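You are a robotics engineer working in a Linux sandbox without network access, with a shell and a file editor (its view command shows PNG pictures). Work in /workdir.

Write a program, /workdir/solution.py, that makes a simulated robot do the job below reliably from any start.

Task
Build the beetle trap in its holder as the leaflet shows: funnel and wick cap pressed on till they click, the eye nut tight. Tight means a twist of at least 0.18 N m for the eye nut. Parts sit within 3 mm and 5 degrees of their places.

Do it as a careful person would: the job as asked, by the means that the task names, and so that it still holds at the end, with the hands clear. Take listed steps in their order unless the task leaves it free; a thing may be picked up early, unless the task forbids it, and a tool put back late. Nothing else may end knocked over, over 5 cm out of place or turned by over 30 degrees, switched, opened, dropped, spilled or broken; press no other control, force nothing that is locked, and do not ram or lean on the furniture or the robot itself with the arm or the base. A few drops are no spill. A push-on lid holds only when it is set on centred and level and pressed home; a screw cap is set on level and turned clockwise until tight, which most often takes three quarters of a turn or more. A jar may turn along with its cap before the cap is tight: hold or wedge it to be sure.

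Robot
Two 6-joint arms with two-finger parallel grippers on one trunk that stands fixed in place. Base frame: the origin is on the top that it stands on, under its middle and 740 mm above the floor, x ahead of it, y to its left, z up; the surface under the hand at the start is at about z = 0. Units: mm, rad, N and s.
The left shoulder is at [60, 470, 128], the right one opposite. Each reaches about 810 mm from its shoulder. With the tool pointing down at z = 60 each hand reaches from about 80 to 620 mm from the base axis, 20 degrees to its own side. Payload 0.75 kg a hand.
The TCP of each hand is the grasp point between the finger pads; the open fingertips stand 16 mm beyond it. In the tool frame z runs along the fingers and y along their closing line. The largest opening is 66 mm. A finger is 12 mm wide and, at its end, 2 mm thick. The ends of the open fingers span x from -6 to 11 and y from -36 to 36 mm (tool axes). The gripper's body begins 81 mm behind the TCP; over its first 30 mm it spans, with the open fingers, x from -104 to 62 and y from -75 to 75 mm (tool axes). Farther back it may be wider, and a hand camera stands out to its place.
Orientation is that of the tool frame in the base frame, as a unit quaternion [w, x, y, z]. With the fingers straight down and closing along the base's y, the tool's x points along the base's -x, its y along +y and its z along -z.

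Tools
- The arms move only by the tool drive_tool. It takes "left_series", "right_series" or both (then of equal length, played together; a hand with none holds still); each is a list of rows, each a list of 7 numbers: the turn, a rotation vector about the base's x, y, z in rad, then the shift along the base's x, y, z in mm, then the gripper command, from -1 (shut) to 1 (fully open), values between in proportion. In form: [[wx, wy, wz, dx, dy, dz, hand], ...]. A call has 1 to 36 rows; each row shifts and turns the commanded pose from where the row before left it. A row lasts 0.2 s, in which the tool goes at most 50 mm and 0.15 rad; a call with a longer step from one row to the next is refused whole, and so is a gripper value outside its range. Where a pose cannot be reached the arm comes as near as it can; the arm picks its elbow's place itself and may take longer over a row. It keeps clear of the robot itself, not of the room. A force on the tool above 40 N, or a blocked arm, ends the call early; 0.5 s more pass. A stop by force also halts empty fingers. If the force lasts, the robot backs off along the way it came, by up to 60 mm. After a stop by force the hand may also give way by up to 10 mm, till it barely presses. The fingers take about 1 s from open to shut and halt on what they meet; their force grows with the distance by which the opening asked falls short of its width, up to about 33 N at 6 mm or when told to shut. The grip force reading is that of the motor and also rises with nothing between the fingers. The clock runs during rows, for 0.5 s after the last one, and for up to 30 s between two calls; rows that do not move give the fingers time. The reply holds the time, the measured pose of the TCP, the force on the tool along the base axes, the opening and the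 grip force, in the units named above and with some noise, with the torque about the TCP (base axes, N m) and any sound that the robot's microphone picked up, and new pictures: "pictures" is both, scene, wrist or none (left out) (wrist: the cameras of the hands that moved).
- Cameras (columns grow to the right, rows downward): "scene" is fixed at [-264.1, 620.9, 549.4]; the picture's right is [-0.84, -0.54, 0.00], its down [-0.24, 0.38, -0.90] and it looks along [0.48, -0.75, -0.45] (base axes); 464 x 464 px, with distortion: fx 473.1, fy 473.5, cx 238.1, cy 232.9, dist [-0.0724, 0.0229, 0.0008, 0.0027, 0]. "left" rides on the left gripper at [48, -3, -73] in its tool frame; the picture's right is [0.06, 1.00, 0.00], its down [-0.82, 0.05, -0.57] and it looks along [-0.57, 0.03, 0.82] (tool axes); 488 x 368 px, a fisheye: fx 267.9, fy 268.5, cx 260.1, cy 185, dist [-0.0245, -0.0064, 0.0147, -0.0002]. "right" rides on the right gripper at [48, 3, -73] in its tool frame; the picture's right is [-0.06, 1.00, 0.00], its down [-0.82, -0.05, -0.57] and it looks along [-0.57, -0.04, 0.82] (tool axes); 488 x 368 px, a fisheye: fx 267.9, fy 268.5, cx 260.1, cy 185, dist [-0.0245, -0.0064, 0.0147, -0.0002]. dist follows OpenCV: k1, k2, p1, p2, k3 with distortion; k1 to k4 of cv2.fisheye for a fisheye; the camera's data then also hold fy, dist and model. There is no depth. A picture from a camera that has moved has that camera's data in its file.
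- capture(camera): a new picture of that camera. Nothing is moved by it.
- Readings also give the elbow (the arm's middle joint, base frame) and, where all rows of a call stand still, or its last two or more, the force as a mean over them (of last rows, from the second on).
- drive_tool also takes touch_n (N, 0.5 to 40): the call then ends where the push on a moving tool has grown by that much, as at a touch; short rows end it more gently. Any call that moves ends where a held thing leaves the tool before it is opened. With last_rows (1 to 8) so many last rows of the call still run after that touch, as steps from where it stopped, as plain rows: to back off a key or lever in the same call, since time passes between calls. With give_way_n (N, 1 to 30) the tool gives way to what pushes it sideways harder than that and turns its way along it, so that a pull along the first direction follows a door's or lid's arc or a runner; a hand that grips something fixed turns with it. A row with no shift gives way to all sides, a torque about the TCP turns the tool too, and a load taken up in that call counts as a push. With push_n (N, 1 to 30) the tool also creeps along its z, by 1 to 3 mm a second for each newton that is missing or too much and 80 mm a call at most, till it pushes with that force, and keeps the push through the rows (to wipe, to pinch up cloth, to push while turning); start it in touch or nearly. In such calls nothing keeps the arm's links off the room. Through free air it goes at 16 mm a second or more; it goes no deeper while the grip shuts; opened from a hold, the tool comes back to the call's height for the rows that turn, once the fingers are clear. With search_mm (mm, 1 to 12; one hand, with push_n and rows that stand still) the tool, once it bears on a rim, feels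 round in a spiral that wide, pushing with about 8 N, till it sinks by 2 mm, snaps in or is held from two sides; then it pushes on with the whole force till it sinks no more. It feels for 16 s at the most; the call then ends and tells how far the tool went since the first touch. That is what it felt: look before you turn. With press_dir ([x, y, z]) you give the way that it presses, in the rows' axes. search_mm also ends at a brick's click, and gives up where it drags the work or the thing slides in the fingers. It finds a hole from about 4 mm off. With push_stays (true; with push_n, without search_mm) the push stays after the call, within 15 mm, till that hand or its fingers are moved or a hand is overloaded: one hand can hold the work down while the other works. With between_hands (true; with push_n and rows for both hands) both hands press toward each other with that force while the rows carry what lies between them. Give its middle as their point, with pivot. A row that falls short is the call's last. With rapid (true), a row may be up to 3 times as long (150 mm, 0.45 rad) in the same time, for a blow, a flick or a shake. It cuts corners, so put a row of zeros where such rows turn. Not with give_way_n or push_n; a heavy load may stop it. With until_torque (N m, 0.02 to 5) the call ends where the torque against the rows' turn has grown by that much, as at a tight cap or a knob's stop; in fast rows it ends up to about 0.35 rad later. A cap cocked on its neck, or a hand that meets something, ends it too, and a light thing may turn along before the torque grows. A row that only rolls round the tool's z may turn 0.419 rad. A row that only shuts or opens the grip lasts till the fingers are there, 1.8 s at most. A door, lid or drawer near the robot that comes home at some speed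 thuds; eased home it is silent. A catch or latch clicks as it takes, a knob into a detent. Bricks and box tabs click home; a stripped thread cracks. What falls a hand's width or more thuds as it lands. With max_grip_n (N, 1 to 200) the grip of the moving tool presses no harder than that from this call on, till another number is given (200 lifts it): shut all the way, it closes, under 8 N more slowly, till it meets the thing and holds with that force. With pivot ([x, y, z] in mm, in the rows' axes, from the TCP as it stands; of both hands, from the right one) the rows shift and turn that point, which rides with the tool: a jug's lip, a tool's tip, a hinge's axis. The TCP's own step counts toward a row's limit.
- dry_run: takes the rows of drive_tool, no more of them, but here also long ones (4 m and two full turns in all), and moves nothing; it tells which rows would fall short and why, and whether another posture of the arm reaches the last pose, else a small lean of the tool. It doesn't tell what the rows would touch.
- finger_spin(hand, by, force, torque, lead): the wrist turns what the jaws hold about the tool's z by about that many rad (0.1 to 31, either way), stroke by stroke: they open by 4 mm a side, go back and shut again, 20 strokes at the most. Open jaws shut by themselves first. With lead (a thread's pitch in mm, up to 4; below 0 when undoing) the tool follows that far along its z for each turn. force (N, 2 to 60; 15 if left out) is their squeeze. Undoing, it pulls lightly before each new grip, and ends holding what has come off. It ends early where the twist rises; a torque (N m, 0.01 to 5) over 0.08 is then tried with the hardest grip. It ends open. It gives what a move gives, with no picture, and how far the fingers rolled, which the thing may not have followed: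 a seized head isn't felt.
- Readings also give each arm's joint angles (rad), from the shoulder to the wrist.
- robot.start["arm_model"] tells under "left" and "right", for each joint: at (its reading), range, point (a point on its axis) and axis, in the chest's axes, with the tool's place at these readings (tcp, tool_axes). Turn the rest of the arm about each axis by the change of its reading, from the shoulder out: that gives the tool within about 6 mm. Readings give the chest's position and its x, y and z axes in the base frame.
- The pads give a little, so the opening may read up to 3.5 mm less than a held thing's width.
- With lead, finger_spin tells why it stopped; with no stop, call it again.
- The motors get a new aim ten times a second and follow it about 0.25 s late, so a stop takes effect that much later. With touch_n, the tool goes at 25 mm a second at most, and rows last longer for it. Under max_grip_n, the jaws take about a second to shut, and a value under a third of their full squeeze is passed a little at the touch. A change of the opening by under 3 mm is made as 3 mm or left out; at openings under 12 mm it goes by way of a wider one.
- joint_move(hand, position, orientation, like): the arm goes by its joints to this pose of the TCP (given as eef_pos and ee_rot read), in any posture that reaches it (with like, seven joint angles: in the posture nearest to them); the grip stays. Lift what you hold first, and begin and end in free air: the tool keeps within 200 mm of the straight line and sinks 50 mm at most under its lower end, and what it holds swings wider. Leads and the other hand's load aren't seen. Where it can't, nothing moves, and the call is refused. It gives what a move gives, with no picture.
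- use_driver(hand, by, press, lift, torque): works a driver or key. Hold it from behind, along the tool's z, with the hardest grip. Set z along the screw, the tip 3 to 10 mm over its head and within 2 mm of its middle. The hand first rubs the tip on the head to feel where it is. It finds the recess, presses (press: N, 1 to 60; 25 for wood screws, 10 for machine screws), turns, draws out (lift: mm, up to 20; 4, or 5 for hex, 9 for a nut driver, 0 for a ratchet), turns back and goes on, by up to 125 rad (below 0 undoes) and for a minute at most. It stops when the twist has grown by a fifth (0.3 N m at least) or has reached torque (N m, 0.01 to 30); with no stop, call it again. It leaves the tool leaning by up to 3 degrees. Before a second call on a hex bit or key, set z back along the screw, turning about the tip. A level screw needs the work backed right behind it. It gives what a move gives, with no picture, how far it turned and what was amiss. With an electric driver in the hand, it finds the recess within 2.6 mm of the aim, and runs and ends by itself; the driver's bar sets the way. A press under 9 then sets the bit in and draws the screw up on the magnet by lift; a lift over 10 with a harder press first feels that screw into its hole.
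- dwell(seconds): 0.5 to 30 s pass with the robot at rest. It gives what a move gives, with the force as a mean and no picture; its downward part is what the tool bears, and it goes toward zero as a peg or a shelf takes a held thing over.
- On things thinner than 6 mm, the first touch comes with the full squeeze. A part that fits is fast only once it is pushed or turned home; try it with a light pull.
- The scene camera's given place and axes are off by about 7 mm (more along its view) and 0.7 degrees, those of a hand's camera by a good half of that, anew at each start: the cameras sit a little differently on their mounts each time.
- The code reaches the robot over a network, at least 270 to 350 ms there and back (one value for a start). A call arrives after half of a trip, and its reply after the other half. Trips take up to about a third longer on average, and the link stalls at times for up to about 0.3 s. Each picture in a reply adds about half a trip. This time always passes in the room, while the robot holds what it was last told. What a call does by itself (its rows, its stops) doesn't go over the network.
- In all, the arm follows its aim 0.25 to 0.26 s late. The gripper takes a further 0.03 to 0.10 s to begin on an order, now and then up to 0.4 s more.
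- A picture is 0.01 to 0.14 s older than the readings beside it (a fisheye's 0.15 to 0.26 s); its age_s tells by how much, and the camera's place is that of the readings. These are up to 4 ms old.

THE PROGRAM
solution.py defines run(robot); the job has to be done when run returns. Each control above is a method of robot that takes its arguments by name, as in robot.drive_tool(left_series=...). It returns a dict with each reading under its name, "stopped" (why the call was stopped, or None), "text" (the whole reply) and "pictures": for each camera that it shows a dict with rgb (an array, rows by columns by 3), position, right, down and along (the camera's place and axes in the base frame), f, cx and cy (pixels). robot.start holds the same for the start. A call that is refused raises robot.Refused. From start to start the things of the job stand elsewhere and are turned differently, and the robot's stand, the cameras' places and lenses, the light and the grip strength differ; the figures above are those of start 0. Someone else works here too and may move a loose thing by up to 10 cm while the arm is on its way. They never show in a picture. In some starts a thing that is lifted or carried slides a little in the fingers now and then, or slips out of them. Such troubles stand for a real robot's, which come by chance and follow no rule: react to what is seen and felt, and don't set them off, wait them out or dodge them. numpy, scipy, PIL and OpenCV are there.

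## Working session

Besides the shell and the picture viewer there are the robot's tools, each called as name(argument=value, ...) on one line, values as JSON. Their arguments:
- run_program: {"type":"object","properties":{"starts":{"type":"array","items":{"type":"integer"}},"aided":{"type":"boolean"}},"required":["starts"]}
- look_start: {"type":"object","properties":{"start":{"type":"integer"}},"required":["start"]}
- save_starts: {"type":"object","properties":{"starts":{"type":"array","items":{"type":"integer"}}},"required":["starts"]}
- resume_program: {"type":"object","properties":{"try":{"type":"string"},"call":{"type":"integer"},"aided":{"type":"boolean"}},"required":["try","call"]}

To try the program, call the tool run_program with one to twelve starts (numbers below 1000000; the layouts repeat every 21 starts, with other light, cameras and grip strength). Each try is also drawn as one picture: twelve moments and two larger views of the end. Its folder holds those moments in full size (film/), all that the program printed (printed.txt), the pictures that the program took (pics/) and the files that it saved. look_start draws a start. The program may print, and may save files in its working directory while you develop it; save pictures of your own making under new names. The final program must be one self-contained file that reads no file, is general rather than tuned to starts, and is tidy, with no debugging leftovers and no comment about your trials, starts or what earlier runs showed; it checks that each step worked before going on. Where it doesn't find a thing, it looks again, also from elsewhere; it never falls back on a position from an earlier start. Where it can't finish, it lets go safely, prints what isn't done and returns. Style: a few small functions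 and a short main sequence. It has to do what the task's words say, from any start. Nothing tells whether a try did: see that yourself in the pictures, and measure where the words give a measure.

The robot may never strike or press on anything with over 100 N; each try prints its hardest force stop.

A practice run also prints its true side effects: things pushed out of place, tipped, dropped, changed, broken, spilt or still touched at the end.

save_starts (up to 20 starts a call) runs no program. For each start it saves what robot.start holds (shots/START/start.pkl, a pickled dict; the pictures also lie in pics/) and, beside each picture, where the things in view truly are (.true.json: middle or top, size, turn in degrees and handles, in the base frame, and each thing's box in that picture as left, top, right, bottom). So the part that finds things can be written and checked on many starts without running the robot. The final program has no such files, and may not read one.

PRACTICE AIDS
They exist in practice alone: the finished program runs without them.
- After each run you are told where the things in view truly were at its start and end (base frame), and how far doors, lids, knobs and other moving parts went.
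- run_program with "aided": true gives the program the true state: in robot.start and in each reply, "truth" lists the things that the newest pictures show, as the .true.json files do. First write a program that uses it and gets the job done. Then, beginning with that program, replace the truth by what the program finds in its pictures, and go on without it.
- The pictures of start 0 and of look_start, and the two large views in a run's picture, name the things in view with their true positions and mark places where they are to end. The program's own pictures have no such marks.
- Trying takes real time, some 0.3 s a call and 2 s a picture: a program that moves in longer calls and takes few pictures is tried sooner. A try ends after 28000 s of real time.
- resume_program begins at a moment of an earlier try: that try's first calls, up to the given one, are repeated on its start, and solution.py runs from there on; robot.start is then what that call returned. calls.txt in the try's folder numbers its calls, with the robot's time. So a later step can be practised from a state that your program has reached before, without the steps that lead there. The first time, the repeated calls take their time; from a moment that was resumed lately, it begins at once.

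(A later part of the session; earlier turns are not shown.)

View /workdir/m.png

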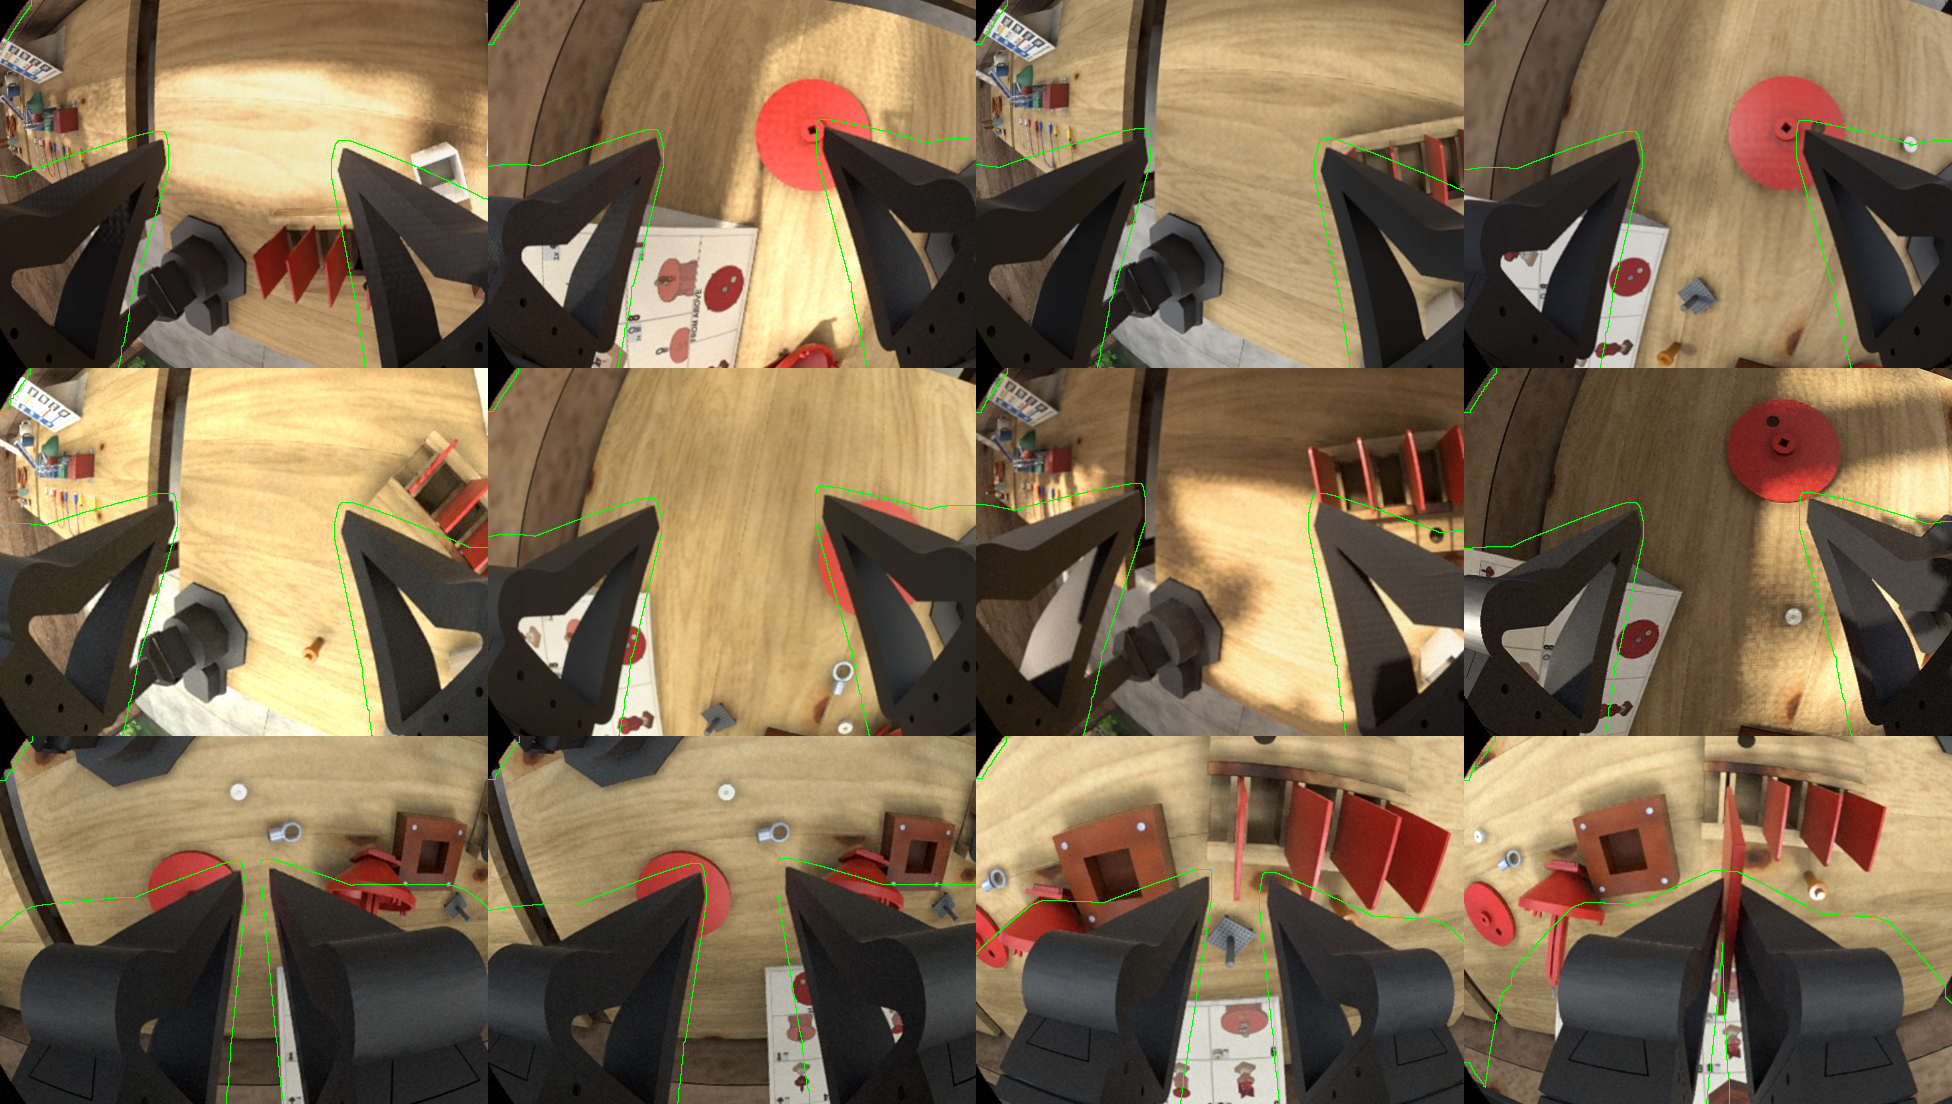

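```bash
cd /workdir; wc -l src/*.py dev/*.py; cat src/00_head.py src/10_geometry.py src/20_shapes.py src/25_parts.py
```

```text
    7 src/00_head.py
   90 src/10_geometry.py
  105 src/20_shapes.py
   32 src/25_parts.py
   39 src/30_kinematics.py
  152 src/40_arm.py
  107 src/45_calibration.py
   96 src/50_fitting.py
   64 dev/ba.py
  112 dev/base0.py
   78 dev/c1.py
   11 dev/crop.py
   59 dev/fitk.py
   33 dev/lib.py
   10 dev/logm.py
   20 dev/m1.py
   21 dev/m2.py
   79 dev/meas.py
   20 dev/mkcal.py
   15 dev/mont.py
   37 dev/pick_survey.py
   15 dev/rect.py
   35 dev/s1.py
   41 dev/sfm.py
    9 dev/vm.py
   30 dev/x1.py
   27 dev/x2.py
   21 dev/x3.py
   26 dev/x4.py
   18 dev/x5.py
   21 dev/xbase.py
 1430 total
import itertools

import cv2
import numpy as np
from scipy.spatial.transform import Rotation


# ---------------------------------------------------------------- geometry
# Poses are 4 x 4 matrices, lengths mm, angles rad unless a name says degrees.

X_AXIS, Y_AXIS, Z_AXIS = np.eye(3)
DEG = np.pi / 180


def unit(v):
    v = np.asarray(v, float)
    return v / (np.linalg.norm(v, axis=-1, keepdims=True) + 1e-12)


def shift(x=0., y=0., z=0.):
    T = np.eye(4)
    T[:3, 3] = x, y, z
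    return T


def turn(rotvec):
    T = np.eye(4)
    T[:3, :3] = cv2.Rodrigues(np.array(rotvec, float))[0]
    return T


def about(axis, degrees):
    return turn(axis * degrees * DEG)


def frame(x, z, origin):
    """The pose whose z axis is z and whose x axis is as near to x as can be."""
    z = unit(z)
    y = unit(np.cross(z, x))
    T = shift(*origin)
    T[:3, :3] = np.array([np.cross(y, z), y, z]).T
    return T


def inv(T):
    out = np.eye(4)
    out[:3, :3] = T[:3, :3].T
    out[:3, 3] = -T[:3, :3].T @ T[:3, 3]
    return out


def carry(T, points):
    return np.asarray(points, float) @ T[:3, :3].T + T[:3, 3]


def nudge(T, step):
    """T shifted by step[:3] and turned about its own origin by step[3:], both in base axes."""
    out = turn(step[3:]) @ T
    out[:3, 3] = T[:3, 3] + step[:3]
    return out


def gap(A, B):
    """The step that nudges A to B."""
    return np.r_[B[:3, 3] - A[:3, 3], Rotation.from_matrix(B[:3, :3] @ A[:3, :3].T).as_rotvec()]


def apart(A, B):
    """Distance (mm) and angle (degrees) between two poses."""
    step = gap(A, B)
    return np.linalg.norm(step[:3]), np.linalg.norm(step[3:]) / DEG


def tilt_of(T):
    return np.arccos(np.clip(T[2, 2], -1, 1)) / DEG


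class Lens:
    """A hand camera's fisheye."""

    def __init__(self, picture):
        self.f = np.array([picture["f"], picture["fy"]])
        self.c = np.array([picture["cx"], picture["cy"]])
        self.poly = np.r_[np.array(picture["dist"])[::-1], 1.]

    def pixels(self, points):
        r = np.hypot(points[..., 0], points[..., 1]) + 1e-9
        a = np.minimum(np.arctan2(r, points[..., 2]), 1.5)
        return points[..., :2] * (a * np.polyval(self.poly, a * a) / r)[..., None] * self.f + self.c

    def rays(self, pixels):
        m = (np.asarray(pixels, float) - self.c) / self.f
        a = d = np.linalg.norm(m, axis=-1) + 1e-9
        for _ in range(5):
            a = d / np.polyval(self.poly, a * a)
        return np.concatenate([m * (np.sin(a) / d)[..., None], np.cos(a)[..., None]], -1)



# ---------------------------------------------------------------- shapes

def lathe(profile, sides=32, at=np.eye(4)):
    """Rings of a solid of revolution about z; profile holds (radius, z), counterclockwise.

    With four sides it is square, and the radius is half its width.
    """
    a = (np.arange(sides) + .5) * 2 * np.pi / sides
    grow = 1 / np.cos(np.pi / sides) if sides == 4 else 1 + (np.pi / sides) ** 2 / 3
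    circle = np.c_[np.cos(a), np.sin(a)] * grow
    return carry(at, [np.c_[circle * r, np.full(sides, z)] for r, z in profile])


def rod(radius, z0, z1, sides=24, at=np.eye(4)):
    return lathe([(0, z0), (radius, z0), (radius, z1), (0, z1)], sides, at)


def loft(rings, at=np.eye(4)):
    """Closes a stack of counterclockwise, star-shaped rings at both ends."""
    rings = np.array(rings, float)
    return carry(at, [0 * rings[0] + rings[0].mean(0), *rings, 0 * rings[0] + rings[-1].mean(0)])


def slab(outline, z0, z1, at=np.eye(4)):
    return loft([[(x, y, z) for x, y in outline] for z in (z0, z1)], at)


def taper(*levels, at=np.eye(4)):
    """A solid through rectangles (x0, x1, y0, y1, z), from the lowest z up."""
    return loft([[(x0, y0, z), (x1, y0, z), (x1, y1, z), (x0, y1, z)] for x0, x1, y0, y1, z in levels], at)


def box(x0, x1, y0, y1, z0, z1, at=np.eye(4)):
    return taper((x0, x1, y0, y1, z0), (x0, x1, y0, y1, z1), at=at)


QUARTERS = [about(Z_AXIS, 90 * k) for k in range(4)]


class Shape:
    """Triangles, edge samples and surface samples of a union of solids."""

    def __init__(self, solids, step=3.):
        triangles, edges = [], []
        for a in solids:
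            b = np.roll(a, -1, 1)
            quads = np.stack([a[:-1], b[:-1], b[1:], a[1:]], 2)
            triangles += [quads[:, :, k].reshape(-1, 3, 3) for k in ([0, 1, 2], [0, 2, 3])]
            n = unit(np.cross(b[1:] - a[:-1], a[1:] - b[:-1]))
            edges += [np.stack([a[1:-1], b[1:-1], n[:-1], n[1:]], 2).reshape(-1, 4, 3),
                      np.stack([b[:-1], b[1:], n, np.roll(n, -1, 1)], 2).reshape(-1, 4, 3)]
        t = np.concatenate(triangles)
        normal = np.cross(t[:, 1] - t[:, 0], t[:, 2] - t[:, 0])
        area = np.linalg.norm(normal, axis=1) / 2
        self.triangles, self.facing = t[area > 1e-6], unit(normal[area > 1e-6])
        self.middle = (t.min((0, 1)) + t.max((0, 1))) / 2
        self.radius = np.linalg.norm(t - self.middle, axis=2).max()
        self._sample_edges(np.concatenate(edges), step)
        self._sample_surface(area[area > 1e-6], 1.7 * step)

    def _sample_edges(self, e, step):
        length = np.linalg.norm(e[:, 1] - e[:, 0], axis=1)
        bend = (e[:, 2] * e[:, 3]).sum(1)
        keep = (length > 1e-3) & (bend < .9999)
        e, length, bend = e[keep], length[keep], bend[keep]
        count = np.maximum(1, np.round(length / step)).astype(int)
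        k = np.repeat(np.arange(len(e)), count)
        along = np.concatenate([(np.arange(c) + .5) / c for c in count])[:, None]
        self.points = e[k, 0] + (e[k, 1] - e[k, 0]) * along
        self.tangents = unit(e[k, 1] - e[k, 0])
        self.sides = e[k, 2:]
        self.crease = bend[k] < .8
        self.share = np.minimum(1, (length / count)[k] / step)

    def _sample_surface(self, area, cell):
        rng = np.random.default_rng(0)
        k = rng.choice(len(area), int(3 * area.sum() / cell ** 2) + 100, p=area / area.sum())
        self.skin = np.einsum("nk,nkd->nd", rng.dirichlet([1, 1, 1], len(k)), self.triangles[k])
        self.skin_facing = self.facing[k]
        cloud = np.r_[self.points[self.crease], self.skin]
        self.cloud = cloud[np.unique(np.round(cloud / cell), axis=0, return_index=True)[1]]

    def hides(self, eye, points):
        """Which of the points this shape hides from the eye (all in the shape's axes)."""
        hidden = np.zeros(len(points), bool)
        rays, middle = points - eye, self.middle - eye
        near = np.nonzero(np.linalg.norm(np.cross(unit(rays), middle), axis=1) < self.radius)[0]
        t = self.triangles - eye
        depth = (t[:, 0] * self.facing).sum(1)
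        t, facing, depth = t[depth < 0], self.facing[depth < 0], depth[depth < 0]
        rays = rays[near].astype(np.float32)
        inside = np.ones((len(rays), len(t)), bool)
        for k in range(3):
            inside &= rays @ np.cross(t[:, k], t[:, k - 1]).astype(np.float32).T > 0
        i, j = np.nonzero(inside)
        hidden[near[i[(rays[i] * facing[j]).sum(1) - depth[j] < -.1]]] = True
        return hidden

    def outline(self, eye):
        """Indices of the edge samples that show from the eye."""
        front = np.einsum("nkd,nd->nk", self.sides, eye - self.points) > 0
        k = np.nonzero((front[:, 0] != front[:, 1]) | (self.crease & front[:, 0]))[0]
        return k[~self.hides(eye, self.points[k] + .1 * self.sides[k].sum(1))]


# ---------------------------------------------------------------- the parts, and the hand

HOLDER = Shape([lathe([(0, 0), (60, 0), (60, 36), (27.7, 36), (27.7, 8), (0, 8)], 4)]
               + [rod(3.5, 36, 36.3, 12, Q @ shift(46, 46)) for Q in QUARTERS])
JAR = Shape([lathe([(0, 0), (27, 0), (27, 75), (24, 75), (24, 3), (0, 3)], 4)], 2.5)
STRAINER = Shape([rod(22.5, 7.5, 10.3, 4), rod(4.7, 10.3, 58, 16)]
                 + [rod(2.3, 0, 7.5, 4, Q @ shift(17.7, 17.7)) for Q in QUARTERS], 2.)
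FUNNEL = Shape([lathe([(19, 0), (23, 0), (23, 8.5), (28.6, 8.5), (28.6, 14.5), (19, 14.5), (19, 0)], 4),
                lathe([(20, 14.5), (67.8, 60), (67.8, 72), (62.6, 72), (62.6, 60), (17, 15.5), (20, 14.5)], 40),
                rod(4.8, 24, 180, 4), rod(3, 180, 198, 12)]
               + [box(1.9, 10.3, 1.9, 10.3, 24, 168, Q) for Q in QUARTERS]
               + [box(62, 69, y, y + 3, 72, 78, Q) for Q in QUARTERS for y in (-5, 2)])
FIN = Shape([slab([(-33, 0), (-7, 0), (23.5, 23), (23.5, 29.5), (33, 29.5), (33, 121.5), (30.5, 124), (-33, 124)],
                  -1.5, 1.5, about(X_AXIS, 90))], 2.5)
ROOF = Shape([lathe([(0, 0), (78.7, 0), (78.7, 12), (16, 12), (16, 24), (0, 24)], 48),
              rod(5.2, 24, 24.05, 4), rod(9.5, 12, 12.05, 24, shift(30, -30))], 2.5)
NUT = Shape([lathe([(0, 8), (2.8, 8), (2.8, 0), (10, 0), (10, 18.5), (0, 18.5)], 24),
             lathe([(14.3 + 3 * np.cos(a), 3 * np.sin(a)) for a in np.arange(13) * np.pi / 6], 24,
                   shift(z=33.5) @ about(X_AXIS, 90))], 1.5)
VIAL = Shape([lathe([(0, 0), (8, 0), (8, 41), (13, 41), (13, 49.5), (5.2, 49.5), (5.2, 60), (0, 60)], 24)], 1.5)
CAP = Shape([lathe([(0, 0), (11, 0), (11, 14.6), (2.7, 14.6), (2.7, 19), (0, 19)], 24)], 1.5)
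RACK = Shape([box(-94, 46, -95, 95, 0, 44)], 5.)
LEAFLET = Shape([taper((-96, -92, -210, 210, 0), (92, 96, -210, 210, 265))], 8.)

FINGER_LEVELS = [(-21, 27, 5, 23, -85), (-27, 35, 4.5, 23, -66), (-24, 33, 3.5, 22.5, -48),
                 (-19, 23, 2.5, 20, -35), (-1.5, 9, 0, 1.5, 15.5)]
FINGERS = [Shape([taper(*FINGER_LEVELS)]),
           Shape([taper(*[(x0, x1, -y1, -y0, z) for x0, x1, y0, y1, z in FINGER_LEVELS])])]
PALM = Shape([box(-25, 28, -75, 75, -101, -81), box(20, 66, -12, 12, -94, -74), box(-120, -20, -23, 23, -140, -96),
              box(-40, 20, -23, 23, -140, -88), box(-42, 42, -42, 42, -240, -140)], 5.)
```

```bash
cd /workdir; cat src/30_kinematics.py src/40_arm.py
```

```text
# ---------------------------------------------------------------- the arms' geometry

UPPER_ARM, FOREARM, HAND = np.array([59.5, 0., 300.]), 300., 200.
LOWEST = np.array([-2.95, -1.7, .3, -2.95, .2, -2.95])
HIGHEST = np.array([2.95, 1.18, 3.05, 2.95, 2.13, 2.95])
FLANGE = about(Y_AXIS, 90)


def links(shoulder, q):
    """Poses of the upper arm, the forearm, the wrist and the tool."""
    upper = shift(*shoulder) @ turn([0, 0, q[0]]) @ turn([0, q[1], 0])
    fore = upper @ shift(*UPPER_ARM) @ turn([0, q[2] - np.pi / 2, 0])
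    wrist = fore @ shift(FOREARM) @ turn([q[3], 0, 0]) @ turn([0, q[4], 0])
    return upper, fore, wrist, wrist @ turn([q[5], 0, 0]) @ shift(HAND) @ FLANGE


def joints_for(shoulder, tool):
    """Elbow-up joint angles for a tool pose; the arm is stretched towards it if it is too far."""
    w = tool[:3, 3] - HAND * tool[:3, 2] - shoulder
    a, d = np.linalg.norm(UPPER_ARM), np.linalg.norm(w)
    heading, rise = np.arctan2(w[1], w[0]), np.arctan2(w[2], np.hypot(w[0], w[1]))
    up = rise + np.arccos(np.clip((a * a + d * d - FOREARM ** 2) / (2 * a * d), -1, 1))
    out = rise - np.arccos(np.clip((FOREARM ** 2 + d * d - a * a) / (2 * FOREARM * d), -1, 1))
    lean = np.arctan2(UPPER_ARM[2], UPPER_ARM[0]) - up
    M = turn([0, out, 0]) @ turn([0, 0, -heading]) @ tool @ FLANGE.T
    return np.array([heading, lean, np.pi / 2 - lean - out, np.arctan2(M[1, 0], -M[2, 0]),
                     np.arccos(np.clip(M[0, 0], -1, 1)), np.arctan2(M[0, 1], M[0, 2])])


def read_pose(reply, side):
    T = shift(*reply[side + "_eef_pos"])
    T[:3, :3] = Rotation.from_quat(np.roll(reply[side + "_ee_rot"], -1)).as_matrix()
    return T


def camera_pose(picture):
    return frame(picture["right"], picture["along"], picture["position"])


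# ---------------------------------------------------------------- an arm and its camera

# Likely errors of the readings: joints, camera shift and turn, base shift and tilt, link lengths.
ERROR_SIZES = np.r_[np.array([.7, .5, .5, 2, 2, 2]) * DEG, [4.] * 3, [.25 * DEG] * 3,
                    [2.] * 3, [.3 * DEG] * 2, [1.] * 3]
FRICTION = np.array([0, .007, .007, 0, .003, 0])
FRICTION_PER_MM, SAG_PER_MM = 2e-5, 4.2e-5
OPEN = 66.


class Trouble(Exception):
    """A step did not go as it should."""


class Arm:
    """Its poses are true ones, as far as `errors` accounts for the faults of the readings."""

    def __init__(self, robot, side):
        self.robot, self.side = robot, side
        self.shoulder = np.array([60., 470. if side == "left" else -470., 128.])
        self.errors = np.zeros(len(ERROR_SIZES))
        self.heading = np.zeros(6)
        self.grip = 1.
        self.load = None
        self.note(robot.start)
        picture = robot.start["pictures"][side]
        self.lens = Lens(picture)
        self.mount = inv(self.read) @ camera_pose(picture)
        self.wood = np.zeros(2)

    def note(self, reply):
        self.read = read_pose(reply, self.side)
        self.width = reply[self.side + "_grip_width"]
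        self.stopped = reply["stopped"]

    def tool_at(self, q, errors=None):
        e = self.errors if errors is None else errors
        upper, fore, _, tool = links(np.zeros(3), q + e[:6])
        tool[:3, 3] += upper[:3, 0] * e[17] + upper[:3, 2] * e[18] + fore[:3, 0] * e[19]
        return nudge(shift(*self.shoulder), np.r_[e[12:17], 0]) @ tool

    def camera_in_tool(self, errors=None):
        return nudge(self.mount, (self.errors if errors is None else errors)[6:12])

    def joints_at(self, pose):
        """The joint readings at which the tool truly has this pose."""
        q = joints_for(self.shoulder, pose) - self.errors[:6]
        plain = links(self.shoulder, q + self.errors[:6])[3]
        return joints_for(self.shoulder, plain @ inv(self.tool_at(q)) @ pose) - self.errors[:6]

    @property
    def joints(self):
        return joints_for(self.shoulder, self.read)

    @property
    def pose(self):
        return self.tool_at(self.joints)

    def command_for(self, q):
        """The pose to ask for, so that the soft joints come to q against weight and friction."""
        reach = np.hypot(*links(np.zeros(3), q)[2][:2, 3])
        lead = self.heading * FRICTION
        lead[1] += reach * (self.heading[1] * FRICTION_PER_MM - SAG_PER_MM)
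        return links(self.shoulder, q + lead)[3]

    def rows_through(self, path):
        q, rows = self.joints, []
        command = self.command_for(q)
        for following in path:
            self.heading = np.clip(self.heading + (following - q) / .003, -1, 1)
            q, before, command = following, command, self.command_for(following)
            step = gap(before, command)
            parts = int(max(np.linalg.norm(step[:3]) / 48, np.linalg.norm(step[3:]) / .145)) + 1
            rows += [np.roll(step / parts, 3)] * parts
        return rows

    def play(self, path, rest=2, **options):
        """Drive through the joint angles of the path, a row for each, and rest there."""
        rows = [[*map(float, row), self.grip] for row in self.rows_through(path) + [np.zeros(6)] * rest]
        for k in range(0, len(rows), 36):
            self.note(self.robot.drive_tool(**{self.side + "_series": rows[k:k + 36]}, **options))
            if self.stopped:
                break

    def line(self, start, end, stride=20.):
        """Joint angles along a straight line, slower at both ends."""
        step = gap(start, end)
        count = int(1.5 * max(np.linalg.norm(step[:3]), 300 * np.linalg.norm(step[3:])) / stride) + 1
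        shares = (1 - np.cos(np.linspace(0, np.pi, count + 1)[1:])) / 2
        return [self.joints_at(nudge(start, step * s)) for s in shares]

    def swing(self, start, end, stride=30.):
        """Joint angles on the straight way between two postures."""
        travel = abs(end - start) @ [450, 450, 350, 150, 200, 120]
        count = int(max(travel / stride, abs(end - start).max() / .11)) + 1
        return [start + (end - start) * k / count for k in range(1, count + 1)]

    def set_fingers(self, width, **options):
        self.grip = float(np.clip(2 * width / OPEN - 1, -1, 1))
        self.play([], rest=7, **options)

    def look(self):
        return View(self, self.robot.capture(camera=self.side)["pictures"][self.side])


def fingers_at(tool, width):
    return [Thing("finger", shape, pose=tool @ shift(y=way * width / 2)) for shape, way in zip(FINGERS, (1, -1))]


class View:
    """A picture from a hand's camera, and where it was taken."""

    def __init__(self, arm, picture):
        self.arm, self.lens, self.width = arm, arm.lens, arm.width
        self.joints = joints_for(arm.shoulder, camera_pose(picture) @ inv(arm.mount))
        self.pose = self.pose_for(arm.errors)
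        self.rgb = picture["rgb"]
        smooth = cv2.GaussianBlur(self.rgb.astype(np.float32), (0, 0), .6)
        self.tones = np.sqrt(smooth + 10)
        self.log = np.log(smooth + 8)
        self.chroma = self.log[..., [0, 2]] - self.log[..., 1:2]
        self.masked = self.finger_mask()
        self.hands = []
        self.colours = {}

    def finger_mask(self):
        mask = np.zeros(self.rgb.shape[:2], np.uint8)
        for finger in fingers_at(inv(self.arm.camera_in_tool()), self.width):
            uv = self.lens.pixels(carry(finger.pose, finger.shape.points))
            for low, high in itertools.pairwise(level[4] for level in FINGER_LEVELS):
                band = abs(finger.shape.points[:, 2] - (low + high) / 2) < (high - low) / 2 + .1
                cv2.fillConvexPoly(mask, cv2.convexHull(uv[band].astype(np.int32)), 1)
        mask[self.rgb.max(2) < 3] = 1
        return cv2.dilate(mask, np.ones((9, 9), np.uint8)) > 0

    def shows(self, uv):
        height, width = self.masked.shape
        x, y = np.clip(uv[..., 0], 0, width - 1).astype(int), np.clip(uv[..., 1], 0, height - 1).astype(int)
        return (x > 3) & (y > 3) & (x < width - 4) & (y < height - 4) & ~self.masked[y, x]

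    def likeness(self, colour):
        if colour not in self.colours:
            self.colours[colour] = np.ones(self.masked.shape, np.float32)
        return self.colours[colour]

    def pose_for(self, errors):
        return self.arm.tool_at(self.joints, errors) @ self.arm.camera_in_tool(errors)

    def pixels(self, points):
        return self.lens.pixels(carry(inv(self.pose), points))
```

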